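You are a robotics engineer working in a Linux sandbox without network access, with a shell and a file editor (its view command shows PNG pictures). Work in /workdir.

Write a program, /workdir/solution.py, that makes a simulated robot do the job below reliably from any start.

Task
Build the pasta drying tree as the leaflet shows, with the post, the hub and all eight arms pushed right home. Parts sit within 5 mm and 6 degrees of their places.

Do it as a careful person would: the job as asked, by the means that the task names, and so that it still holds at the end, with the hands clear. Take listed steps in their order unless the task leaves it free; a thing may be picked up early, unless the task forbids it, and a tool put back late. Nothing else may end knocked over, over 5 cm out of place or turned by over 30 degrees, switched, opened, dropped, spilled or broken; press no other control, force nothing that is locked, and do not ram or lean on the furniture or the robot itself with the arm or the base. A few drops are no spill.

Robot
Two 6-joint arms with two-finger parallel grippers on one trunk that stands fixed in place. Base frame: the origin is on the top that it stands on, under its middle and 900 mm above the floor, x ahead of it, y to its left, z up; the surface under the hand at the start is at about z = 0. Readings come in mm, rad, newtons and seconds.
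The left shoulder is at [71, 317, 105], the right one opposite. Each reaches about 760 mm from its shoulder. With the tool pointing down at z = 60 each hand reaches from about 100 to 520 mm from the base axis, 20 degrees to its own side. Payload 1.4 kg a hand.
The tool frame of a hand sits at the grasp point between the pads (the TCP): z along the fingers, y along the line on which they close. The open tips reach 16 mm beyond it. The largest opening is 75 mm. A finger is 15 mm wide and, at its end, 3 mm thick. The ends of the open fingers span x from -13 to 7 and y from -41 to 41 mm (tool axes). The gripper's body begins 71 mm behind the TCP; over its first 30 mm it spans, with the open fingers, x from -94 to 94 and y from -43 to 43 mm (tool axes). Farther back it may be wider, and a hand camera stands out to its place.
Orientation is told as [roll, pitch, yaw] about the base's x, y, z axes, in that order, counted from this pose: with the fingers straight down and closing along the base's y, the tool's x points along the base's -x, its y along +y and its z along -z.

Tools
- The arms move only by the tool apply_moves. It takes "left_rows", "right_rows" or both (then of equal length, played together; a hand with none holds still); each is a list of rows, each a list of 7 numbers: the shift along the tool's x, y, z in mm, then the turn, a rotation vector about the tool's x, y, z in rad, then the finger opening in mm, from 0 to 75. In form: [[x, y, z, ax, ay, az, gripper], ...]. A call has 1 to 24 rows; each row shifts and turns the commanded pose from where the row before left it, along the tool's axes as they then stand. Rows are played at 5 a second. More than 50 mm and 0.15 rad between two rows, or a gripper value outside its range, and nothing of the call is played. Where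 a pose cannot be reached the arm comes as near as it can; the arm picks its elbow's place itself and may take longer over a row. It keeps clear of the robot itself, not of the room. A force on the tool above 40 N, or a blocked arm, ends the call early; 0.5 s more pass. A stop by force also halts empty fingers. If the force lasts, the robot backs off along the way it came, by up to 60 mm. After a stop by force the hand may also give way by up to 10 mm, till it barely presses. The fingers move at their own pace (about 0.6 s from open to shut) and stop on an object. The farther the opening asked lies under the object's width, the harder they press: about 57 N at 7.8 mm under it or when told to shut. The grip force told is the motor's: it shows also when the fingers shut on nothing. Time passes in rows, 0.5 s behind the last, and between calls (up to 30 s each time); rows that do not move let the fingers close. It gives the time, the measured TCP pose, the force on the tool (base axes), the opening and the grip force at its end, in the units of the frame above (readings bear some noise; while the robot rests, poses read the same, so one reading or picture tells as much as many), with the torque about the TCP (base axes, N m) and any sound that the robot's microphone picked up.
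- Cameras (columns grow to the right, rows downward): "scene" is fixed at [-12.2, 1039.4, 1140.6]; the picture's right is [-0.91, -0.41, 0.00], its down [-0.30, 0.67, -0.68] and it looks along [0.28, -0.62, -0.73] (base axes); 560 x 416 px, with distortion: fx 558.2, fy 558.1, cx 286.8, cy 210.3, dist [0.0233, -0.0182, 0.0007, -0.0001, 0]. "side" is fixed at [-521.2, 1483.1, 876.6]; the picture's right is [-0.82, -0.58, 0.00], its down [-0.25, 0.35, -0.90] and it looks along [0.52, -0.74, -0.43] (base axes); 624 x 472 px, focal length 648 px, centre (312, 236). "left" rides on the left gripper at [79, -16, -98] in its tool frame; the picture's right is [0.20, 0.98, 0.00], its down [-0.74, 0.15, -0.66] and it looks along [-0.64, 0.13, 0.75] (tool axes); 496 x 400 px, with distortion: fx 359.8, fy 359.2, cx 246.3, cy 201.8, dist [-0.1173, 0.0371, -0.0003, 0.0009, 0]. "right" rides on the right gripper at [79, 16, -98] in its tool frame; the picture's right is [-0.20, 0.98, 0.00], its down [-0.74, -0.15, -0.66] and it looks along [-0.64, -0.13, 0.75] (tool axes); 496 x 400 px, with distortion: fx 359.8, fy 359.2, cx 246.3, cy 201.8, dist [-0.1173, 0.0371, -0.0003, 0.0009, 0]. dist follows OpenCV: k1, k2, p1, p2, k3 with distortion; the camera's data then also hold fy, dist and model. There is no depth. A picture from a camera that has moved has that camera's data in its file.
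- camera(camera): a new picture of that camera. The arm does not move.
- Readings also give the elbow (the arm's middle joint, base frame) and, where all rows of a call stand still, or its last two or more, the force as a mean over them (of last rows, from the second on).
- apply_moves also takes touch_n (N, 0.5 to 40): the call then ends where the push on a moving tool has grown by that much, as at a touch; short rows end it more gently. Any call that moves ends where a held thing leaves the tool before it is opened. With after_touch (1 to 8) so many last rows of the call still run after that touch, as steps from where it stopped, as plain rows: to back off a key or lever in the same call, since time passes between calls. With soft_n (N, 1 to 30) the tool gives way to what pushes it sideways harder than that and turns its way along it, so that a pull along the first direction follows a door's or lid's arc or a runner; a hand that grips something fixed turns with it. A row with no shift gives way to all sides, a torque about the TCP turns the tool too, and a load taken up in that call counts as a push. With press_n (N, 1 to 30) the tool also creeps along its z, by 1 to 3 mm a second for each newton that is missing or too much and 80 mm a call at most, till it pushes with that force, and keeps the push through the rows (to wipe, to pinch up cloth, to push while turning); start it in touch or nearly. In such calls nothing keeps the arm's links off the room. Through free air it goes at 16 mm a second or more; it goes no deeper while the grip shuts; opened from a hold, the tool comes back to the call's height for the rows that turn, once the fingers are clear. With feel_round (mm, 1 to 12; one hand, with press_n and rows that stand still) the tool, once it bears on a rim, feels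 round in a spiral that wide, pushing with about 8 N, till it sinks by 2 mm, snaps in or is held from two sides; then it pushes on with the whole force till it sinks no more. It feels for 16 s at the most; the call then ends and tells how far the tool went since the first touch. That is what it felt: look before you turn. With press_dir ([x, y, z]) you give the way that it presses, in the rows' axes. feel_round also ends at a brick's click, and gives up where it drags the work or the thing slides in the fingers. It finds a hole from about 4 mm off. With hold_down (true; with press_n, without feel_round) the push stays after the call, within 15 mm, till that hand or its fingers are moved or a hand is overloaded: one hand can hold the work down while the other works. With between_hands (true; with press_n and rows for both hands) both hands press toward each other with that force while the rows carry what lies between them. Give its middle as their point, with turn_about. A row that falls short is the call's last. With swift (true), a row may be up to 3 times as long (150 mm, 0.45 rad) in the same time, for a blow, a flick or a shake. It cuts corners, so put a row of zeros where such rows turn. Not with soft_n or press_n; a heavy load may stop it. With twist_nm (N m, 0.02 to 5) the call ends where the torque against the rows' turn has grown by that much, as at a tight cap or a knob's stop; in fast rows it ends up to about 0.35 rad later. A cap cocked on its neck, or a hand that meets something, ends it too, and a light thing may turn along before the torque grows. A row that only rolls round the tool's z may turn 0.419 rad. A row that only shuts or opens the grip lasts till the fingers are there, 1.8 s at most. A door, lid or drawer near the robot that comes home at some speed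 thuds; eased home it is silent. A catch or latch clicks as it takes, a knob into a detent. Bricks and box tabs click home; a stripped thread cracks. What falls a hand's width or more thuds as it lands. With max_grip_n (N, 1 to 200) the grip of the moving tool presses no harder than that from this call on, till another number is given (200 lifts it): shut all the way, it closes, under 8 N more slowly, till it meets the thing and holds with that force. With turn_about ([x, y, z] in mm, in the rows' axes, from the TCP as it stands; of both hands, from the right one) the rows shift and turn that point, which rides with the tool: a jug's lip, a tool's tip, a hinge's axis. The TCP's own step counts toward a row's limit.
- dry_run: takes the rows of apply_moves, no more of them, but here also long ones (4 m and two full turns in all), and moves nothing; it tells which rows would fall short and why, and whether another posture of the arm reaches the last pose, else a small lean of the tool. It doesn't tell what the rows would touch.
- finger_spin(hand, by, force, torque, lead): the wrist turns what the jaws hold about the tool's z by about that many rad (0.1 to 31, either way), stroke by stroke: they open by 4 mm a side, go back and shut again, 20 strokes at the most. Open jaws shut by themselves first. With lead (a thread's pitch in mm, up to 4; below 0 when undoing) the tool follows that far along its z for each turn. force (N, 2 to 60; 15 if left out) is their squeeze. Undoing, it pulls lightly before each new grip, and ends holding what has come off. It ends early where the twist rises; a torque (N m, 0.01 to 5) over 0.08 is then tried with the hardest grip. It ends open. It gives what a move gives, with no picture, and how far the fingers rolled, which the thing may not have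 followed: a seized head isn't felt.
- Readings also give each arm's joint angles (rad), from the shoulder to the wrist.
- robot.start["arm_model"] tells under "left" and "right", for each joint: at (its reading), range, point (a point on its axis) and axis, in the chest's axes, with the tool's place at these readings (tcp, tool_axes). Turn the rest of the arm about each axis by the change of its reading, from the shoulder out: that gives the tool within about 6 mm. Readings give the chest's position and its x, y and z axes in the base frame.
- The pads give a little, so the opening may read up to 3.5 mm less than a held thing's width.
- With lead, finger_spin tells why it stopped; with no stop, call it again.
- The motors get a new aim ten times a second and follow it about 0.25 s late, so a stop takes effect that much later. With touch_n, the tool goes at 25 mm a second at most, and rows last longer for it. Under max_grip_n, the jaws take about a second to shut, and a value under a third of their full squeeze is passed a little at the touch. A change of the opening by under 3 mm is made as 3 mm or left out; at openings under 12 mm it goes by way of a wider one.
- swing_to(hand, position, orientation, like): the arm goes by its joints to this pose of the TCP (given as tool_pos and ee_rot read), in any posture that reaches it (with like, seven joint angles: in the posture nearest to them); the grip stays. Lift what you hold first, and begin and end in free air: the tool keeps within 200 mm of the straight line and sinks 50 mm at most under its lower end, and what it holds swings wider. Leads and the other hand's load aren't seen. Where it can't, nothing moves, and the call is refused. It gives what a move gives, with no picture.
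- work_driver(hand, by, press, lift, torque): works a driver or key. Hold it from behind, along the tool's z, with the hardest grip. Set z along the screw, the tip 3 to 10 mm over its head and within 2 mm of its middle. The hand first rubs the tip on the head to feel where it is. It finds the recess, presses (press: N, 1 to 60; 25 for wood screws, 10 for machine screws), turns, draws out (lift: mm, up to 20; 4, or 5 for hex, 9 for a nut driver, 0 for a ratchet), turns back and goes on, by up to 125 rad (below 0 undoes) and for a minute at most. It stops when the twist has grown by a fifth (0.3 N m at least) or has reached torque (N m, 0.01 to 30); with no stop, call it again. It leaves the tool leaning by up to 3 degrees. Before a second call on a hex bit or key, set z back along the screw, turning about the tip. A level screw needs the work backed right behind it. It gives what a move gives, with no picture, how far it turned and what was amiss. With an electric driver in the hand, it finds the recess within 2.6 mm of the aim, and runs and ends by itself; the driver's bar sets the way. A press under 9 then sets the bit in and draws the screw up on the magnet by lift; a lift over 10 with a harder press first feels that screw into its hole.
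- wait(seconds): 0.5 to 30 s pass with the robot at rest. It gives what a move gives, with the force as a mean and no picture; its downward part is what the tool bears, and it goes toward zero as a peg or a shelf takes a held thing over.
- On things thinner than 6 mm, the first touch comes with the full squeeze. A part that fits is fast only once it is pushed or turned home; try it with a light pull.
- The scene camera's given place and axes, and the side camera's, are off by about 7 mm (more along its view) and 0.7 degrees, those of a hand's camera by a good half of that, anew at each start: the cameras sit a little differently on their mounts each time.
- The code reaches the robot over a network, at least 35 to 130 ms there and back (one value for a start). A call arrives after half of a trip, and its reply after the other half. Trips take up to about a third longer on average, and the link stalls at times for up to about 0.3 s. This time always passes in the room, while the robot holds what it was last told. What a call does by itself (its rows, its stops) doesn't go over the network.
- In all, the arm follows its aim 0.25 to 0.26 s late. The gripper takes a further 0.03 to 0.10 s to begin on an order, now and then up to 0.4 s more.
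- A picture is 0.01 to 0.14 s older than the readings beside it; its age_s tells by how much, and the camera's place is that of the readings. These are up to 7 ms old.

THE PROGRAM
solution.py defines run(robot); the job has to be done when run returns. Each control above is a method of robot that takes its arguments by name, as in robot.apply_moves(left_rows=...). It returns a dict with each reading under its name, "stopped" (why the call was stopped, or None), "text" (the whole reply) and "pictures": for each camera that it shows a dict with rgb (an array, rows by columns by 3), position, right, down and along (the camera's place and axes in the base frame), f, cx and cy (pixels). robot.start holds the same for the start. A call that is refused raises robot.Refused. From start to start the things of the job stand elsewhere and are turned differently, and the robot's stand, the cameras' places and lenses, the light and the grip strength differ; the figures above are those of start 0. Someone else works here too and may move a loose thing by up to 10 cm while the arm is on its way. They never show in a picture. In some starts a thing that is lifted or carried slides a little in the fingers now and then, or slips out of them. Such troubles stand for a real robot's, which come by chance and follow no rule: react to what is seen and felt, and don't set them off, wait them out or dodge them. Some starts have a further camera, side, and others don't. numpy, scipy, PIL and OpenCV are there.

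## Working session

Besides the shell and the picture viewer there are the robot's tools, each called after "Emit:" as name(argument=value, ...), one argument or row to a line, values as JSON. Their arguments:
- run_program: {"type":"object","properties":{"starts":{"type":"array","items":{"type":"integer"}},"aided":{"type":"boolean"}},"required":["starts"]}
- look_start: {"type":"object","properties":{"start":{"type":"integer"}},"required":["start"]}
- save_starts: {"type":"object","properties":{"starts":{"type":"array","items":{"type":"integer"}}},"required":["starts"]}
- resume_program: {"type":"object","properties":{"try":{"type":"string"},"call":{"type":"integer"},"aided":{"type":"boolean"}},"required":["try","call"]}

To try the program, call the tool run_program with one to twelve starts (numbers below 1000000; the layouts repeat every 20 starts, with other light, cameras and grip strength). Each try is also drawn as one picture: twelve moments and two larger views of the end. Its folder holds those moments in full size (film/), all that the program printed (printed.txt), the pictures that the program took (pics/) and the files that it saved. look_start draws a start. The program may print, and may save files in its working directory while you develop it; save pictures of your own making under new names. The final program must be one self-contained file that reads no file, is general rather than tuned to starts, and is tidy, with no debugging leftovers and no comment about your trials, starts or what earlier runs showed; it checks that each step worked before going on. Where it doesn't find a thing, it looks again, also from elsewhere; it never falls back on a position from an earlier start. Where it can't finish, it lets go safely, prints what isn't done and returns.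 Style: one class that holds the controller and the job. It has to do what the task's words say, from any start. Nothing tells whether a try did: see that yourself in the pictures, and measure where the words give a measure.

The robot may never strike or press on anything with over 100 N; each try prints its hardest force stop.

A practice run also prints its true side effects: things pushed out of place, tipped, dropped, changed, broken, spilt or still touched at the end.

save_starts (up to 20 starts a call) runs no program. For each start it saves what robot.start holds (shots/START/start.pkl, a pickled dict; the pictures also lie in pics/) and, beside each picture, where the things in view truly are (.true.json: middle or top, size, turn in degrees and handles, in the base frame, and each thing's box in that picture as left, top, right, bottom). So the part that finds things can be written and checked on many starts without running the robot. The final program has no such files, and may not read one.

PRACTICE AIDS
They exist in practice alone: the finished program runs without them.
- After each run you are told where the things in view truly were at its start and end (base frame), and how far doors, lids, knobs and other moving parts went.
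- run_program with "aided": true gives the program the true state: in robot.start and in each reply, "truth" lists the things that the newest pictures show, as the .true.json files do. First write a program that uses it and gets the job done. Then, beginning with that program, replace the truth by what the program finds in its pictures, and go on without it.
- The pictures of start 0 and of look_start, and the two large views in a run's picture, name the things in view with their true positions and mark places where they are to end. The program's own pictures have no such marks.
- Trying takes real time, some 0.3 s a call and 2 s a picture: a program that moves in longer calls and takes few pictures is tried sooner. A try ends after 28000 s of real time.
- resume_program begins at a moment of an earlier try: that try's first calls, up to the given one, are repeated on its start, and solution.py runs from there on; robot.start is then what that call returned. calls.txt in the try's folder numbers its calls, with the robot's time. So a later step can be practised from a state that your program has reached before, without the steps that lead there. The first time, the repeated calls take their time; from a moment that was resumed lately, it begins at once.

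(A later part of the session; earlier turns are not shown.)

```bash
cd /workdir; cat src/2_vis.py
```

```text
    # ---------------------------------------------------------------- vision

    def shot(self, arm, picture):
        """A picture with its lens. The fingers are grey, so the first pictures of them tell the
        camera's colour cast, which is taken out. A clipped red stays as warm as wood."""
        raw = picture['rgb'].astype(np.float32)
        shot = Rec(arm=arm, image=raw, holes=True, size=np.array(raw.shape[1::-1]), f=picture['f'],
                   focal=np.array([picture['f'], picture.get('fy', picture['f'])]),
                   centre=np.array([picture['cx'], picture['cy']]), dist=picture.get('dist', np.zeros(5)))
        if len(arm.tints) < 5:
            inside = np.vstack([(s[:, None] + s + s.mean(0)) / 3 for s in self.finger_solids(arm.width)[1:5:3]])
            grey = np.median(self.colours(shot, self.pixels(shot, carry(inv(self.mount(arm)), inside))), (0, 1))
            arm.tints.append((grey + 10) / (grey[1] + 10))
        red, green, blue = np.moveaxis(raw * np.float32(USUAL_TINT / np.median(arm.tints, 0)), -1, 0)
        red = np.where(raw[..., 0] > 250, np.maximum(red, np.minimum(1.2 * green, raw[..., 0])), red)
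        shot.image = np.dstack([red, green, blue])
        return shot

    @staticmethod
    def pixels(shot, points):
        """Pixels of points in the camera's frame."""
        x, y = np.moveaxis(points[..., :2] / np.maximum(points[..., 2:], 1), -1, 0)
        k1, k2, p1, p2, k3 = shot.dist
        r = np.minimum(x * x + y * y, 1.5)
        gain = 1 + r * (k1 + r * (k2 + r * k3))
        return shot.centre + shot.focal * np.stack([x * gain + 2 * p1 * x * y + p2 * (r + 2 * x * x),
                                                    y * gain + 2 * p2 * x * y + p1 * (r + 2 * y * y)], -1)

    @staticmethod
    def colours(shot, pixels):
        u, v = np.moveaxis(pixels.astype(np.float32), -1, 0)
        return cv2.remap(shot.image, u.copy(), v.copy(), cv2.INTER_LINEAR, borderMode=cv2.BORDER_REPLICATE)

    @staticmethod
    def likeness(kind, colours):
        """A measure that is higher on that kind of surface than around it."""
        red, green, blue = np.moveaxis(colours, -1, 0)
        if kind == 'wood':
            return 3 * (red - (green + blue) / 2) / (red + green + blue + 60)
        if kind == 'red':
            return 3 * (red - green) / (red + green + blue + 60)
        return -0.5 * np.log(colours.max(-1) + 30)

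    @staticmethod
    def finger_solids(width):
        """Three convex pieces for each finger, and the gripper's body."""
        solids = [np.array([[x, side * (width / 2 + y), z] for x0, x1, y0, y1, z in FINGER[k:k + 2]
                            for x, y in ((x0, y0), (x1, y0), (x1, y1), (x0, (y0 + y1) / 2 - 1.4))])
                  for side in (-1, 1) for k in range(3)]
        return solids + [np.vstack([square(1, z) * [54, 66, 1] - 40 * X for z in (-66, -90)])]

    @staticmethod
    def hull(points):
        """The outline of a convex solid in the camera's frame, as far as it is in front."""
        front, back = points[points[:, 2] >= 15], points[points[:, 2] < 15]
        if len(front) < 3:
            return None
        if len(back):
            a, b = (side[::1 + len(side) // 40] for side in (front, back))
            ways = b[:, None] - a
            front = np.vstack([front, *(a + ways * (15 - a[:, 2:]) / ways[..., 2:])])
        flat = (1000 * front[:, :2] / front[:, 2:]).astype(np.float32)
        return front[cv2.convexHull(flat, returnPoints=False)[:, 0]]

    @staticmethod
    def beyond(outline, points):
        """How far (rad) points are seen outside an outline."""
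        sides = unit(np.cross(np.roll(outline, -1, 0), outline))
        return (unit(points) @ sides.T).max(1)

    @staticmethod
    def trace(outline, step):
        """Points along an outline, evenly spaced as seen, and the outline's direction there."""
        ahead = np.roll(outline, -1, 0)
        lengths = norm(unit(ahead) - unit(outline), axis=1)
        ends = np.cumsum(lengths)
        at = np.arange(step / 2, ends[-1], step)
        k = np.searchsorted(ends, at)
        t = 1 - (ends[k] - at) / lengths[k]
        a, b = norm(outline[k], axis=1), norm(ahead[k], axis=1)
        t = t * a / (t * a + (1 - t) * b)
        return outline[k] + t[:, None] * (ahead - outline)[k], unit(ahead - outline)[k]

    def outlines(self, shot):
        """Outlines of the own fingers and of all parts and their holes, in the camera's frame."""
        arm = shot.arm
        view, found = inv(self.eye(arm)), []
        for k, solid in enumerate(self.finger_solids(arm.width)):
            kind = 'finger' if k in (0, 1, 3, 4) else 'mask'
            found.append((arm, kind, self.hull(carry(inv(self.mount(arm)), solid))))
        for part in self.known():
            T = view @ self.where(part)
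            for kind, solid in KIT[part.kind].solids:
                behind = kind == 'red' and inv(T)[2, 3] < HOLE_LEVEL
                found.append((part, 'mask' if behind else kind, self.hull(carry(T, solid))))
            for face, rim in KIT[part.kind].holes:
                face = T @ face
                if shot.holes and face[2, 3] > 40 and unit(face[:3, 3]) @ face[:3, 2] < -0.4:
                    found.append((part, 'hole', self.hull(carry(face, rim))))
        return [Rec(owner=owner, kind=kind, line=line) for owner, kind, line in found
                if line is not None and len(line) > 2]

    @staticmethod
    def screened(eye, points, balls):
        """Which points are hidden from the eye by spheres."""
        points, centres = points - eye, balls[:, :3] - eye
        ahead = unit(points) @ centres.T
        along = np.clip(ahead, 0, norm(points, axis=1)[:, None])
        return ((centres ** 2).sum(1) + along ** 2 - 2 * along * ahead < (balls[:, 3] + 1) ** 2).any(1)

    def in_view(self, shot, points):
        """Which points lie in the picture and not behind a robot arm."""
        pixels = self.pixels(shot, points)
        seen = (points[:, 2] > 20) & (pixels > 4).all(1) & (pixels < shot.size - 5).all(1)
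        arm, other = shot.arm, self.other(shot.arm)
        balls = np.vstack(self.balls(arm, arm.q)[:2] + self.balls(other, other.q, other.width))
        seen[seen] = ~self.screened(0, points[seen], carry_balls(inv(self.eye(arm)), balls))
        return seen

    def edges(self, shot, things):
        """Visible edge points of these things, each with how the state shifts it in the picture
        (flow) and across its edge (J)."""
        arm, outlines = shot.arm, self.outlines(shot)
        eye, eye_motion, edges = self.eye(arm), self.motion(arm), []
        eye_motion[:, arm.slots[MOUNT]] = screw(eye)
        for shape in outlines:
            if shape.kind == 'mask' or shape.owner not in things:
                continue
            points, ways = self.trace(shape.line, (2.5 if shape.kind == 'hole' else 4) / shot.f)
            seen = self.in_view(shot, points)
            for other in outlines:
                if other is not shape and seen.any() and self.may_hide(other, shape):
                    margin = 5 if other.owner is arm and shape.owner is not arm else 2.5
                    seen[seen] = self.beyond(other.line, points[seen]) > margin / shot.f
            if not seen.any():
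                continue
            points, ways = points[seen], ways[seen]
            pixels = self.pixels(shot, points)
            slopes = np.stack([(self.pixels(shot, points + 0.01 * a) - pixels) / 0.01 for a in (X, Y, Z)], -1)
            normals = unit(np.einsum('nij,nj->ni', slopes, ways))[:, ::-1] * [1, -1]
            push, levers = slopes @ eye[:3, :3].T, carry(eye, points)[:, None]
            flow = np.dstack([push, np.cross(levers, push)]) @ (self.motion(shape.owner) - eye_motion)
            J, bias = np.einsum('ni,nij->nj', normals, flow), shape.kind in ('wood', 'red')
            J[:, arm.slots[BIAS]] = bias
            noise = np.hypot(0.3, (0.4 if shape.kind == 'hole' else 0.12) * shot.f / points[:, 2])
            edges.append(Rec(owner=shape.owner, kind=shape.kind, normals=normals, flow=flow, J=J,
                             noise=noise, pixels=pixels + normals * bias * arm.errors[BIAS]))
        return edges

    @staticmethod
    def may_hide(other, shape):
        """Whether an edge is of no use where it overlaps this other outline."""
        if other.kind == 'hole':
            return False
        if shape.kind == 'finger':
            return other.owner is shape.owner
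        if shape.kind in ('hole', 'red'):
            under = other.owner.kind == 'foot' or other.owner.kind == 'post' and shape.owner.parent
            return other.owner is not shape.owner and not under
        return True

    def profiles(self, shot, edge, reach):
        """Colours across an edge at half-pixel steps, and how like an edge each step is."""
        steps = np.arange(-2 * reach - 5, 2 * reach + 6) / 2
        across = edge.pixels[:, None] + steps[:, None] * edge.normals[:, None]
        aside = (edge.normals[:, ::-1] * [1, -1])[:, None]
        colours = sum(self.colours(shot, across + k * aside) for k in (-1, 0, 1)) / 3
        like = self.likeness(edge.kind, colours)
        return colours, like[:, 3:-7] - like[:, 7:-3]

    def locate_edge(self, shot, edge, reach):
        """Sets how far out each point's edge is in the picture, and whether there is one."""
        colours, response = self.profiles(shot, edge, reach)
        steps = np.arange(-2 * reach, 2 * reach + 1) / 2
        best = (response * np.exp(-0.5 * (steps / reach) ** 2)).argmax(1)
        rows = np.arange(len(best))
        window = colours[rows[:, None], best[:, None] + np.arange(11)]
        inner, outer = window[:, :2].mean(1), window[:, -2:].mean(1)
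        change = inner - outer
        share = np.einsum('nkc,nc->nk', window[:, 2:-2] - outer[:, None], change)
        share /= (change ** 2).sum(1)[:, None] + 1e-6
        edge.offset = steps[best] - 1.75 + 0.5 * share.clip(-0.1, 1.1).sum(1)
        found = (response[rows, best] > 0.09) & (norm(change, axis=1) > 22)
        edge.found = found & (sum(np.roll(found, k) for k in range(-3, 4)) >= 6)
        edge.wooden = (self.likeness('wood', colours[:, [0, -1]]) > 0.16).all(1)
        middle = colours[:, 2 * reach + 1:2 * reach + 10]
        edge.pale = np.where(edge.found, (edge.offset < 0) & (outer.sum(1) > inner.sum(1)),
                             norm(middle[:, 4:] - middle[:, :-4], axis=-1).max(1) > 22)

    def lock_on(self, shot, edges):
        """The likeliest change of state that lays uncertain edges on those of the picture.
        It is sought by random draws, on the picture blurred less and less."""
        J, flow, pixels, normals = gather(edges, 'J', 'flow', 'pixels', 'normals')
        values, vectors = np.linalg.eigh(self.cov)
        root = vectors * np.sqrt(values.clip(0))
        ways = root @ np.linalg.svd(J @ root, full_matrices=False)[2][:8].T
        spread, mean, scatter = norm(J @ ways, axis=1).max(), np.zeros(ways.shape[1]), 1.4
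        if spread < 2:
            return np.zeros(self.size)
        kinds, layer = np.unique([edge.kind for edge in edges for _ in edge.J], return_inverse=True)
        few = slice(None, None, 1 + len(J) // 400)
        moves, pixels, normals, layer = (a[few] for a in (flow @ ways, pixels, normals, layer))
        likes = [self.likeness(kind, shot.image) for kind in kinds]
        for blur in np.geomspace(max(spread / 2.5, 1.5), 1.2, int(3 + np.log2(spread))):
            down, right = np.gradient([cv2.GaussianBlur(like, (0, 0), blur) for like in likes], axis=(1, 2))
            draws = mean + np.dot(self.rng.normal(size=(1500, len(mean))), scatter)
            draws[0] = mean
            u, v = np.rint(pixels + np.tensordot(draws, moves, (1, 2))).clip(0, shot.size - 1).astype(int).T
            at = layer[:, None], v, u
            response = -2.5 * blur * (right[at] * normals[:, :1] + down[at] * normals[:, 1:])
            score = few.step * response.clip(0, 0.25).sum(0) - 0.15 * (draws ** 2).sum(1)
            elite = draws[np.argsort(-score)[:30]]
            mean, scatter = elite[0], np.linalg.cholesky(np.cov(elite.T) + 1e-4 * np.eye(len(mean))).T
        return ways @ mean

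    def align(self, shot, things, search):
        """Moves the state until the things' edges match. Gives the edges, the new covariance
        and the surprise: the square of how many spreads the state had to move."""
        total, cov, surprise = np.zeros(self.size), self.cov, 0
        edges = self.edges(shot, things)
        if search and edges:
            total = self.lock_on(shot, edges)
            self.nudge(total)
        for reach in (9, 6, 4, 3, 3):
            edges = self.edges(shot, things)
            if not edges:
                break
            for edge in edges:
                self.locate_edge(shot, edge, reach)
            J, offset, noise = gather(edges, 'J', 'offset', 'noise')
            trust = np.concatenate([edge.found / (3 + edge.found.sum() / 25) for edge in edges])
            member = np.repeat(np.eye(len(edges)), [len(edge.J) for edge in edges], 0)
            # Each outline may also seem too fat or thin as a whole, the post's most: its faces glare.
            fatness = np.array([1.2 if edge.owner is self.post else 0.33 for edge in edges])
            step = np.zeros(self.size)
            for width in np.geomspace(reach / 2, max(0.7, reach / 6), 3):
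                weight = trust / (noise * (1 + ((offset - J @ step) / np.hypot(width, noise)) ** 2)) ** 2
                shared = member * weight[:, None]
                gain = J.T * weight - (J.T @ shared / (shared.sum(0) + fatness ** -2)) @ shared.T
                info = gain @ J
                cov = np.linalg.solve(np.eye(self.size) + self.cov @ info, self.cov)
                step = cov @ (gain @ offset + info @ total) - total
            self.nudge(step)
            total += step
            surprise = total @ gain @ (offset - J @ step)
        return edges, (cov + cov.T) / 2, surprise

    def snapshot(self):
        return self.cov.copy(), [arm.errors for arm in self.arms], [part.T for part in self.parts]

    def restore(self, snapshot):
        self.cov = snapshot[0].copy()
        for arm, errors in zip(self.arms, snapshot[1]):
            arm.errors = errors
        for part, T in zip(self.parts, snapshot[2]):
            part.T = T

    def fit(self, shot, things, search=True, strict=False):
        """Updates the filter from a picture. Gives the things that it confirms and refutes."""
        before, things, refuted = self.snapshot(), list(things), []
        while True:
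            edges, cov, shot.surprise = self.align(shot, things, search)
            support = np.array([self.support(thing, edges, strict) for thing in things])
            bad = support < (0.8 if strict else 0.55)
            if not bad.any() and shot.surprise < 80:
                self.cov = cov
                if shot.surprise > 30:  # the arm is less well known than was thought
                    self.cov[shot.arm.slots, shot.arm.slots] += 0.01 * ARM_ERRORS ** 2
                return [thing for thing, share in zip(things, support) if share > 0], refuted
            if not bad.any() or (support > 0.8).sum() < 2:  # the fit as a whole is in doubt
                bad = np.arange(len(things)) == np.nan_to_num(support, nan=2).argmin()
            refuted += [thing for thing, out in zip(things, bad) if out]
            things = [thing for thing in things if thing not in refuted]
            self.restore(before)

    @staticmethod
    def support(thing, edges, strict):
        """The share of a thing's outline that is there, leaving out wood seen against wood or
        paled by glare. A bar's sides fit anywhere along it, so its ends count apart."""
        hits, counts = np.zeros(2), np.zeros(2)
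        for edge in (edge for edge in edges if edge.owner is thing):
            hit = edge.found & (abs(edge.offset) < 0.8 + edge.noise)
            counted = hit | ~(edge.wooden | edge.pale & (not strict)) & (edge.kind == 'wood')
            end = abs(edge.J[:, thing.slots[2]]) > 0.25 if thing.kind in ('post', 'rod') else hit
            hits += hit.sum(), (edge.found & (abs(edge.offset) < 2.5) & end).sum()
            counts += counted.sum(), (counted & end).sum()
        if counts[0] < (30 if strict else 12):
            return np.nan
        if hits[1] < 2 and (strict or counts[1] > 5):
            return 0
        return hits[0] / counts[0]

    def best_pose(self, shot, part, poses):
        """Of poses with the same outline, takes the one whose holes the picture shows best."""
        scores = []
        for part.T in poses:
            rims = [self.profiles(shot, edge, 2)[1].max(1).clip(0, 0.25)
                    for edge in self.edges(shot, [part]) if edge.kind == 'hole']
            scores.append(np.concatenate(rims + [np.zeros(10)]).mean())
        part.T = poses[np.argmax(scores)]
        return max(scores) - min(scores)

    def top_view(self, shot, level, kind):
        """The picture laid flat at a height, 2 mm a cell: +1 on that kind of surface, -1 on
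        its ground, 0 where it is hidden or shows a known part. Also gives the place of cell (0, 0)."""
        grid = np.stack(np.broadcast_arrays(np.arange(40, 700, 2.0), np.arange(-560, 900, 2.0)[:, None],
                                            level), -1)
        points = carry(inv(self.eye(shot.arm)), grid)
        coarse = points[1::3, 1::3]
        free = self.in_view(shot, coarse.reshape(-1, 3)).reshape(coarse.shape[:2])
        free = np.pad(np.kron(free, np.ones((3, 3), bool)), (0, 2))[:len(grid), :grid.shape[1]]
        for shape in self.outlines(shot):
            if shape.kind != 'hole':
                free[free] = self.beyond(shape.line, points[free]) > 3 / shot.f
        colours = self.colours(shot, self.pixels(shot, points))
        like = self.likeness(kind, colours)
        if kind == 'wood':
            green = -self.likeness('red', colours)
            flat = free * (np.clip(10 * like - 0.5, 0, 1) - np.clip(15 * green - 0.6, 0, 1))
        else:
            flat = free * np.clip(10 * like - 5.5, -1, 1)
        x, y, w, h = cv2.boundingRect(free.astype(np.uint8))
        return flat[y:y + max(h, 1), x:x + max(w, 1)].astype(np.float32), grid[y, x]

    def spot_round(self, shot, level, kind, radius):
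        """The best guess, if any, for the middle of a disc at this height."""
        flat, corner = self.top_view(shot, level, kind)
        r = 2 * np.hypot(*np.mgrid[-60:61, -60:61]) / radius
        core, rim = (cv2.filter2D(flat, -1, mask / mask.sum(), borderType=cv2.BORDER_CONSTANT)
                     for mask in (r < 0.9, (r > 1.1) & (r < 1.1 + 16 / radius)))
        score = (core - rim) * (core > 0.55) * (rim < -0.35)
        row, column = np.unravel_index(score.argmax(), score.shape)
        return [corner + [2 * column, 2 * row, 0]] if score.max() > 0 else []

    def spot_bars(self, shot, level, length, width):
        """Guesses for the poses of bars that lie at this height, best first."""
        flat, corner = self.top_view(shot, level, 'wood')
        size, middle = int(np.hypot(*flat.shape)) + 60, (np.array(flat.shape[::-1]) - 1) / 2
        guesses = []
        for yaw in np.arange(0, pi, radians(2.5)):
            back = 1.0 * spin(Z, yaw)[:2, :3]
            back[:, 2] = middle - back[:, :2].sum(1) * size / 2
            turned = cv2.warpAffine(flat, back, (size, size), flags=cv2.INTER_LINEAR | cv2.WARP_INVERSE_MAP)
            strip, tip = cv2.blur(turned, (length // 4 * 2 - 1, 3)), cv2.blur(turned, (5, 3))
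            aside, ahead = int(0.4 * width + 2), length // 4 + 3
            flanks = -np.maximum(np.roll(strip, aside, 0), np.roll(strip, -aside, 0))
            ends = sum(np.roll(tip, k * (ahead - 7), 1) - np.roll(tip, k * ahead, 1) for k in (-1, 1))
            score = (np.minimum(strip, flanks) + 0.1 * ends) * (ends > 1) * (flanks > 0.3) * (strip > 0.45)
            for row, column in np.argwhere((score > 0) & (score == cv2.dilate(score, np.ones((15, 41))))):
                centre = corner + np.r_[2 * back @ [column, row, 1], 0]
                guesses.append((score[row, column], shift(centre) @ spin(Z, yaw) @ spin(Y, pi / 2)))
        best = []
        for _, T in sorted(guesses, key=lambda guess: -guess[0]):
            if all(norm(carry(inv(other), [T[:3, 3]])[0] / [99, 20, length / 2]) > 1 for other in best):
                best.append(T)
        return best

    def discover(self, shot):
        """Searches a picture for the parts whose place isn't known."""
        for kind in KIT:
            missing = [part for part in self.parts if part.kind == kind and part.T is None]
            if not missing:
                continue
            if kind == 'foot':
                guesses = [shift(p - 20 * Z) for p in self.spot_round(shot, BOARD + 20, 'wood', 80)]
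            elif kind == 'hub':
                guesses = [shift(p - KNOB_LEVEL * Z)
                           for p in self.spot_round(shot, BOARD + KNOB_LEVEL, 'red', 15)]
            else:
                guesses = self.spot_bars(shot, BOARD + 12, *((260, 24) if kind == 'post' else (170, 12)))
            for T in guesses:
                if missing and self.adopt(shot, missing[0], T):
                    missing.pop(0)

    def adopt(self, shot, part, T):
        """Tries a guess for a part that lies loose, and keeps it if the picture bears it out."""
        before = self.snapshot()
        height, tilt = (0.5, 0.15) if part.kind == 'foot' else (6, 2)
        self.put(part, None, T, 0, 0)
        self.loosen(part, [25, 25, height], [tilt, tilt, 8], about=pose(T[:3, :3].T))
        shot.holes = False
        good = part in self.fit(shot, [part], search=False, strict=True)[0]
        shot.holes = True
        if good and part.kind in ('foot', 'hub'):
            period = pi / 2 if part.kind == 'foot' else pi / 4
            good = self.best_pose(shot, part, part.T @ spin(Z, np.arange(-8, 8) / 16 * period)) > 0.03
            good = good and part in self.fit(shot, [part], search=False)[0]
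        if not good:
            self.restore(before)
        return good

    def root(self, part):
        """The lowest part of those that are joined with this one."""
        return self.root(part.parent) if part.parent in self.parts else part

    def family(self, root):
        return [part for part in self.known() if self.root(part) is root]

    def shake(self, part, mm):
        """Allows for a part having slid in the fingers, on the board or in its seat."""
        if part.parent in self.arms:
            scale, frame = ([1, 0.05, 1], [0.15, 1.2, 0.15]), inv(part.T)
        elif part.parent is None:
            scale, frame = ([1, 1, 0.02], [0.02, 0.02, 0.5]), pose(self.where(part)[:3, :3].T)
        else:
            scale, frame = ([0.05, 0.05, 1], [0.25, 0.25, 0.4]), shift(KIT[part.kind].lead * Z)
        self.loosen(part, *mm * np.array(scale), frame)

    def forget(self, part):
        part.last, part.T, part.parent, part.absent = self.where(part)[:3, 3], None, None, 0

    def snap(self, arm):
        return self.shot(arm, self.robot.camera(camera=arm.name)['pictures'][arm.name])

    def refit(self, shot, root, refuted, seen):
        """Seeks refuted parts close by, with those they are joined to. Gives the parts it confirms."""
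        family, before = self.family(root), self.snapshot()
        sizes = (5, 12) if root.parent or len(family) > 1 else (6,)
        if len(family) > 1 and not any(part in seen for part in family):
            sizes += (45,)  # the whole tree may have been moved
        for mm in sizes:
            for part in family:
                self.shake(part, mm if part is root else min(mm, 12) / (1 if part in refuted and mm < 45 else 5))
            found = self.fit(shot, family)[0]
            if any(part in found for part in refuted) and (mm < 45 or len(found) > 1):
                return found
            self.restore(before)
        return []

    def wanted(self, part):
        return self.job is not None and part is self.job.part

    def match(self, shot, part):
        """How well a bar's outline matches the picture, and whether one of its ends does."""
        counts = np.zeros(4)
        for edge in self.edges(shot, [part]):
            self.locate_edge(shot, edge, 3)
            hit, end = edge.found & (abs(edge.offset) < 2.5), abs(edge.J[:, part.slots[2]]) > 0.25
            counts += hit.sum(), (~(hit | edge.wooden | edge.pale)).sum(), (hit & end).sum(), end.sum()
        return counts @ [1, -0.5, 1, 0], counts[2] >= max(3, counts[3] / 2)

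    def slid(self, shot, part):
        """How far a bar has slid along itself. Its sides don't show that, so its ends are sought."""
        seated = part.parent in self.parts
        unsure = np.trace(self.doubt(part, part.parent, Z)) > 1 if seated else self.wanted(part)
        if part is self.hub or not unsure:
            return 0
        start, (score, ended) = part.T, self.match(shot, part)
        scores, reach = {0: score + 25}, 0 if ended else 24 if seated else 99
        for way in range(-reach, reach, 3):
            part.T = start @ shift(way * Z)
            score, ended = self.match(shot, part)
            if abs(way) > 3 and (ended or part.parent is None):
                scores[way] = score + 15 * ended - abs(way) / 20
        part.T = start
        return max(scores, key=scores.get)

    def look(self, arm):
        """Takes a picture, updates all that it shows, and gives the parts that it confirms.
        A part that isn't where it was is sought close by; a loose one is else forgotten."""
        shot, before, eye = self.snap(arm), self.snapshot(), self.eye(arm)
        # From afar one rod in a rack is easily taken for the next.
        things = [part for part in self.known() if part.kind != 'rod' or part.parent
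                  or norm((self.where(part) - eye)[:3, 3]) < 450]
        seen, refuted = self.fit(shot, things)
        ways = [self.slid(shot, part) for part in things]
        if any(ways):
            self.restore(before)
            for part, way in zip(things, ways):
                part.T = part.T @ shift(way * Z)
                self.loosen(part, 6 * bool(way) * Z, 0)
            self.tell('   SLID', [(self.parts.index(part), way) for part, way in zip(things, ways) if way])
            before = self.snapshot()
            seen, refuted = self.fit(shot, things)
        if len(refuted) > 1:  # more likely the camera is off than that all these have moved
            after = self.snapshot()
            self.restore(before)
            self.cov[arm.slots[DRIFT], arm.slots[DRIFT]] += radians(0.6) ** 2
            found, missed = self.fit(shot, things)
            if len(found) > len(seen):
                seen, refuted = found, missed
            else:
                self.restore(after)
        for root in [part for part in self.parts if part in map(self.root, refuted)]:
            seen += self.refit(shot, root, refuted, seen)
        for part in self.known():
            part.absent = 0 if part in seen else part.absent + (part in refuted)
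            if part.absent > (not self.wanted(part)) and part.parent is None and self.family(part) == [part]:
                self.forget(part)
        missing = [part for part in self.parts if part.T is None]
        self.discover(shot)
        return seen + [part for part in missing if part.T is not None]
```

```bash
cd /workdir; cat src/0_head.py; cat dev/off.py; cat tmp/fy.py
```

```text
"""Builds the pasta drying tree: post into foot, hub onto post, a cross of arms, then four more.

The robot's readings are some degrees off, so one Kalman filter holds the errors of both robot
arms and the poses of all parts, and fits the parts' outlines to every hand-camera picture. One
hand puts a part in while the other hand's camera watches it. The tree's arms are called rods
here. Lengths are in mm, angles in rad.
"""
import re
from types import SimpleNamespace

import cv2
import numpy as np
from numpy import pi, radians
from numpy.linalg import inv, norm
from scipy.optimize import linear_sum_assignment
from scipy.spatial.transform import Rotation

X, Y, Z = np.eye(3)
Rec = type('Rec', (SimpleNamespace,), {'__eq__': object.__eq__})  # a record, equal to itself alone


def pose(R=np.eye(3), p=(0, 0, 0)):
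    """4 x 4 transform; like the helpers below it also takes stacks."""
    R, p = np.asarray(R, float), np.asarray(p, float)
    T = np.zeros(np.broadcast_shapes(R.shape[:-2], p.shape[:-1]) + (4, 4))
    T[..., :3, :3], T[..., :3, 3], T[..., 3, 3] = R, p, 1
    return T


def shift(p):
    return pose(p=p)


def spin(axis, angle):
    """Turn about X, Y or Z."""
    k = int(np.argmax(axis))
    i, j = (k + 1) % 3, (k + 2) % 3
    T = np.zeros(np.shape(angle) + (4, 4))
    T[..., k, k] = T[..., 3, 3] = 1
    T[..., i, i] = T[..., j, j] = np.cos(angle)
    T[..., j, i], T[..., i, j] = np.sin(angle), -np.sin(angle)
    return T


def twist(v):
    """Transform from a shift and a rotation vector."""
    v = np.array(v, float)
    return pose(Rotation.from_rotvec(v[..., 3:]).as_matrix(), v[..., :3])


def untwist(T):
    return np.concatenate([T[..., :3, 3], Rotation.from_matrix(T[..., :3, :3]).as_rotvec()], -1)


def screw(T):
    """Maps a small twist in frame T to the same motion in the base frame."""
    R = T[:3, :3]
    return np.block([[R, np.cross(np.eye(3), T[:3, 3]) @ R], [np.zeros((3, 3)), R]])


def carry(T, points):
    return np.asarray(points, float) @ T[..., :3, :3].swapaxes(-1, -2) + T[..., None, :3, 3]


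def unit(v):
    return v / (norm(v, axis=-1, keepdims=True) + 1e-12)


def wrap(angle, period=2 * pi):
    return (angle + period / 2) % period - period / 2


def upward(T):
    """The turn about its z that brings a frame's x up."""
    return np.arctan2(T[2, 1], T[2, 0])


def gather(records, *keys):
    return [np.concatenate([getattr(record, key) for record in records]) for key in keys]


def beads(a, b, radius):
    """Spheres (x, y, z, radius) strung from a to b."""
    n = int(np.ceil(norm(np.subtract(b, a)) / max(1.1 * radius, 10))) + 1
    return np.c_[np.linspace(a, b, n), np.full(n, radius)]


def carry_balls(T, balls):
    radii = np.broadcast_to(balls[:, 3:], T.shape[:-2] + (len(balls), 1))
    return np.concatenate([carry(T, balls[:, :3]), radii], -1)


def ring(radius, z, n):
    a = np.arange(n) * 2 * pi / n
    return np.c_[radius * np.cos(a), radius * np.sin(a), np.full(n, z)]


def square(half, z):
    return np.array([[half, half, z], [-half, half, z], [-half, -half, z], [half, -half, z]])


def disc(radius, z0, z1, bevel, n=48):
    """Corners of a cylinder with rounded rims."""
    steps = [(bevel, 0), (0.3 * bevel, 0.3 * bevel), (0, bevel)]
    return np.vstack([ring(radius - a, z, n) for a, b in steps for z in (z0 + b, z1 - b)])


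def bar(half, z0, z1, bevel):
    """Corners of a square bar with bevelled edges."""
    low = half - bevel
    return np.vstack([square(1, z + s * dz) * [a, b, 1] for z, s in ((z0, 1), (z1, -1))
                      for a, b, dz in ((low, low, 0), (half, low, bevel), (low, half, bevel))])


def bar_grips(depth, alongs):
    """Tool poses on a bar that lies with its x up."""
    along, pitch, flip = np.reshape(np.meshgrid(alongs, np.arange(-52.5, 53, 7.5), (0, pi)), (3, -1))
    return shift(depth * X + np.outer(along, Z)) @ spin(Y, -pi / 2 - radians(pitch)) @ spin(Z, flip)


def knob_grips():
    heading, pitch = radians(np.reshape(np.meshgrid(np.arange(0, 45, 7.5), (45, 50, 55, 60)), (2, -1)))
    return shift(53 * Z) @ spin(Z, heading) @ spin(Y, pi - pitch)


DOWN = spin(Y, pi)

# The kit. Each part goes into its seat along its own -z, by its depth, with the point lead ahead.
# It is sighted hover out of its seat, and under its push the hand and the tree yield by give.
BOARD = 8.0
FOOT_HEIGHT = 26.0
SHOULDER, TENON = 110.0, 20.0
HUB_RADIUS, HUB_HEIGHT, HOLE_LEVEL, HOLE_DEPTH = 40.0, 34.0, 18.4, 22.0
KNOB_LEVEL = 51.0
ROD_HALF = 85.0
DROOP = radians(2.8)  # of a rod that rests in its hole
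HOLE_FRAMES = (spin(Z, np.arange(8) * pi / 4) @ shift([HUB_RADIUS, 0, HOLE_LEVEL])
               @ spin(Y, radians(82)))
RACK_RAILS = np.vstack([beads([-6, -30, z], [-6, 30, z], 9.5) for z in (-55, 55)])  # about a rod
KIT = {
    'foot': Rec(solids=[('wood', disc(80, 0, FOOT_HEIGHT, 2, 96))],
                holes=[(shift(FOOT_HEIGHT * Z), square(8.3, -0.6))],
                hull=[(80, 0, FOOT_HEIGHT)], balls=np.c_[ring(66, 13, 24), np.full(24, 14)], lead=0),
    'post': Rec(solids=[('wood', bar(12, -SHOULDER, SHOULDER, 1.1)),
                        ('wood', bar(8.2, SHOULDER, SHOULDER + TENON, 0.8)),
                        ('wood', bar(8.2, -SHOULDER - TENON, -SHOULDER, 0.8))],
                holes=[], hull=[(15, -130, 130)], balls=beads(-117 * Z, 117 * Z, 15),
                grips=bar_grips(6.5, (-30, -15, 0, 15, 30, 50, 70, 85, 100)), width=24, opening=55,
                lead=-SHOULDER - TENON, depth=TENON, hover=95, give=4),
    'hub': Rec(solids=[('wood', disc(HUB_RADIUS, 0, HUB_HEIGHT, 2.2)),
                       ('red', np.vstack([ring(11, 42, 32), disc(15, 44, 60, 2.8, 32)])),
                       ('mask', disc(11, HUB_HEIGHT, 43, 0, 12))],
               holes=[(T, ring(6.25, -1.8, 16)) for T in HOLE_FRAMES] + [(DOWN, square(8.3, -0.6))],
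               hull=[(HUB_RADIUS, 0, HUB_HEIGHT), (15, HUB_HEIGHT, 60)],
               balls=np.c_[ring(24, 17, 8), np.full(8, 19)],
               grips=knob_grips(), width=30, opening=55, lead=0, depth=TENON, hover=42, give=4),
    'rod': Rec(solids=[('wood', disc(6, -ROD_HALF, ROD_HALF, 1.5, 24))],
               holes=[], hull=[(6, -ROD_HALF, ROD_HALF)], balls=beads(-80 * Z, 80 * Z, 7),
               grips=bar_grips(5, (-24, -12, 0, 12, 24, 36)), width=12, opening=42,
               lead=-ROD_HALF, depth=HOLE_DEPTH, hover=44, give=7),
}
ROD_PIVOT = shift((10 - ROD_HALF) * Z)  # about which a rod swings in its hole
NUDGES = np.vstack([spin(Z, radians(roll)) @ bar_grips(6, (72, 55, 38, 20, 0, -20))
                    for roll in range(-36, 37, 12)])

# The robot.
WORKPLACE = shift([380, 190, BOARD]) @ spin(Z, radians(-10))  # where the hands get at all eight holes
USUAL_TINT = np.array([1.09, 1, 0.89])  # of the fingers, in warm kitchen light
JOINTS = [0, 1, 3, 4, 5, 6]
AXES = [Z, Y, Y, Y, Z, X]
LEVERS = np.array([400, 450, 350, 240, 170, 110.0])  # mm of hand travel per rad
MASSES = [(1, 1.24, [132, 0, 0]), (2, 0.85, [126, 0, 0]), (3, 0.46, [52, 0, 30]),
          (4, 0.35, [25, 0, 0]), (6, 0.65, [-38, 0, -85])]  # frame, kg, centre
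# Sections of a finger: x from, x to, inner and outer face (from the opening), z.
FINGER = [(-5.6, 6.5, 0.2, 3.0, 16), (-28.8, 6.8, 0.8, 7.6, -11.2), (-62, 7, 3.3, 23.5, -50),
          (-80, 8, 3.3, 26, -71)]
# Spread of an arm's errors. Per joint: offset, give per N m, play under gravity, play by the
# way it last moved, and a rest that changes with posture. Then base, camera mount, edge bias.
ARM_ERRORS = np.r_[radians([1.2, 1.2, 1.2, 2.2, 2.2, 2.2]),
                   radians([0.05, 0.08, 0.08, 0.2, 0.35, 0.6]), radians([0.15] * 6),
                   radians([0.05] * 6), radians([0.05, 0.05, 0.05, 0.12, 0.12, 0.12]),
                   [8] * 3, radians([0.6] * 3), 2.6, 2.6, 4.2, radians([0.25] * 3), 0.2]
USUAL_ERRORS = np.r_[np.zeros(6), radians([0, 0.04, 0.04, 0.45, 0.75, 0.3]),
                     radians([0, 0, 0, 0.1, 0.15, 0.05]), radians([-0.09, -0.04, 0, 0, 0, -0.02]),
                     np.zeros(19)]
DRIFT, BASE, MOUNT, BIAS = np.arange(24, 30), np.arange(30, 36), np.arange(36, 42), 42


class TreeBuilder:
    """The controller and the job."""

    def __init__(self, robot):
        self.robot = robot
        self.rng = np.random.default_rng(0)
        self.size = 0
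        self.left, self.right = self.arms = [self.make_arm(name) for name in ('left', 'right')]
        kinds = ['foot', 'post', 'hub'] + ['rod'] * 8
        self.parts = [Rec(kind=kind, slots=self.reserve(6), T=None, parent=None, last=None, origin=None,
                          absent=0) for kind in kinds]
        self.foot, self.post, self.hub, *self.rods = self.parts
        self.places, self.job, self.shunned = self.make_places(), None, []
        self.cov = np.zeros((self.size, self.size))
        for arm in self.arms:
            self.cov[arm.slots, arm.slots] = ARM_ERRORS ** 2
        self.bench = np.array([[0, -250], [450, 620.0]])  # corners of the area free of clutter
        self.note(robot.start)

    def reserve(self, n):
        """Indices of n new entries in the filter's state."""
        self.size += n
        return np.arange(self.size - n, self.size)

import sys; sys.path.insert(0,'/workdir/dev')
from dbg import *
import glob
def readlog(d):
    f=open(d+'/log.pkl','rb'); L=[]
    try:
        while True: L.append(pickle.load(f))
    except EOFError: pass
    return L[0] if isinstance(L[0],list) else L
def pic(b,n):
    """the shot of call n"""
    name,p=list(b.full[n][2]['pictures'].items())[0]
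    k=sum(1 for x in b.full[1:n] if x[0]=='camera')
    fs=sorted((f for f in glob.glob(b.dir+'/pics/*.png') if int(os.path.basename(f).split('_')[0])>0),key=lambda f:int(os.path.basename(f).split('_')[0]))
    assert name in fs[k]
    return b.shot(getattr(b,name),{**p,'rgb':cv2.imread(fs[k])[:,:,::-1]})
def load(run,tag):
    d=glob.glob('/workdir/runs/%03d_*'%run)[0] if isinstance(run,int) else '/workdir/runs/%03d_start%s'%(int(run.split('_')[0]),run.split('_')[1])
    os.chdir('/workdir/tmp')
    log=readlog(d)
    class R: start=log[0][2]; Refused=Exception
    f=sorted(glob.glob(d+'/st/%04d*.pkl'%tag if isinstance(tag,int) else d+'/st/*%s*.pkl'%tag))[-1]
    b=Dev(R,f); b.full=log; b.dir=d; return b

def track(b,a,n0,n1,tip=np.zeros(3),frame=np.eye(3)):
    """commanded and read motion of a tool point over calls n0..n1 of the log"""
    cmd=b.chain(a,a.sent)[6]; off=0
    P0=carry(b.reading(b.full[n0][2],a.name),[tip])[0]
    for n in range(n0+1,n1+1):
        name,kw,r=b.full[n]
        if a.name+'_rows' not in kw: continue
        for row in kw[a.name+'_rows']: cmd=cmd@twist(row[:6])
        T=b.reading(r,a.name)
        print(n,len(kw[a.name+'_rows']),'cmd',(carry(cmd,[tip])[0]-P0)@frame,'read',(carry(T,[tip])[0]-P0)@frame,'dq',np.degrees(b.solve(a,T)-b.solve(a,cmd)),'F',r[a.name+'_contact_force'])
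import sys; sys.path.insert(0,'/workdir/dev')
from off import *
from rep import looks
for run in sys.argv[1:]:
    d='/workdir/runs/%03d_start%s'%(int(run.split('_')[0]),run.split('_')[1]); out=[]
    for f in sorted(glob.glob(d+'/st/*.pkl')):
        s=pickle.load(open(f,'rb')); n=int(os.path.basename(f)[:4]); ft=s['foot']
        if s['places'][0].part or n>140: break
        if ft.T is not None: out.append('%d:%.0f(%.1f)'%(n,np.degrees(wrap(np.arctan2(ft.T[1,0],ft.T[0,0]),pi/2)),np.degrees(np.sqrt(s['cov'][ft.slots[5],ft.slots[5]]))))
    print(run,' '.join(out))
```

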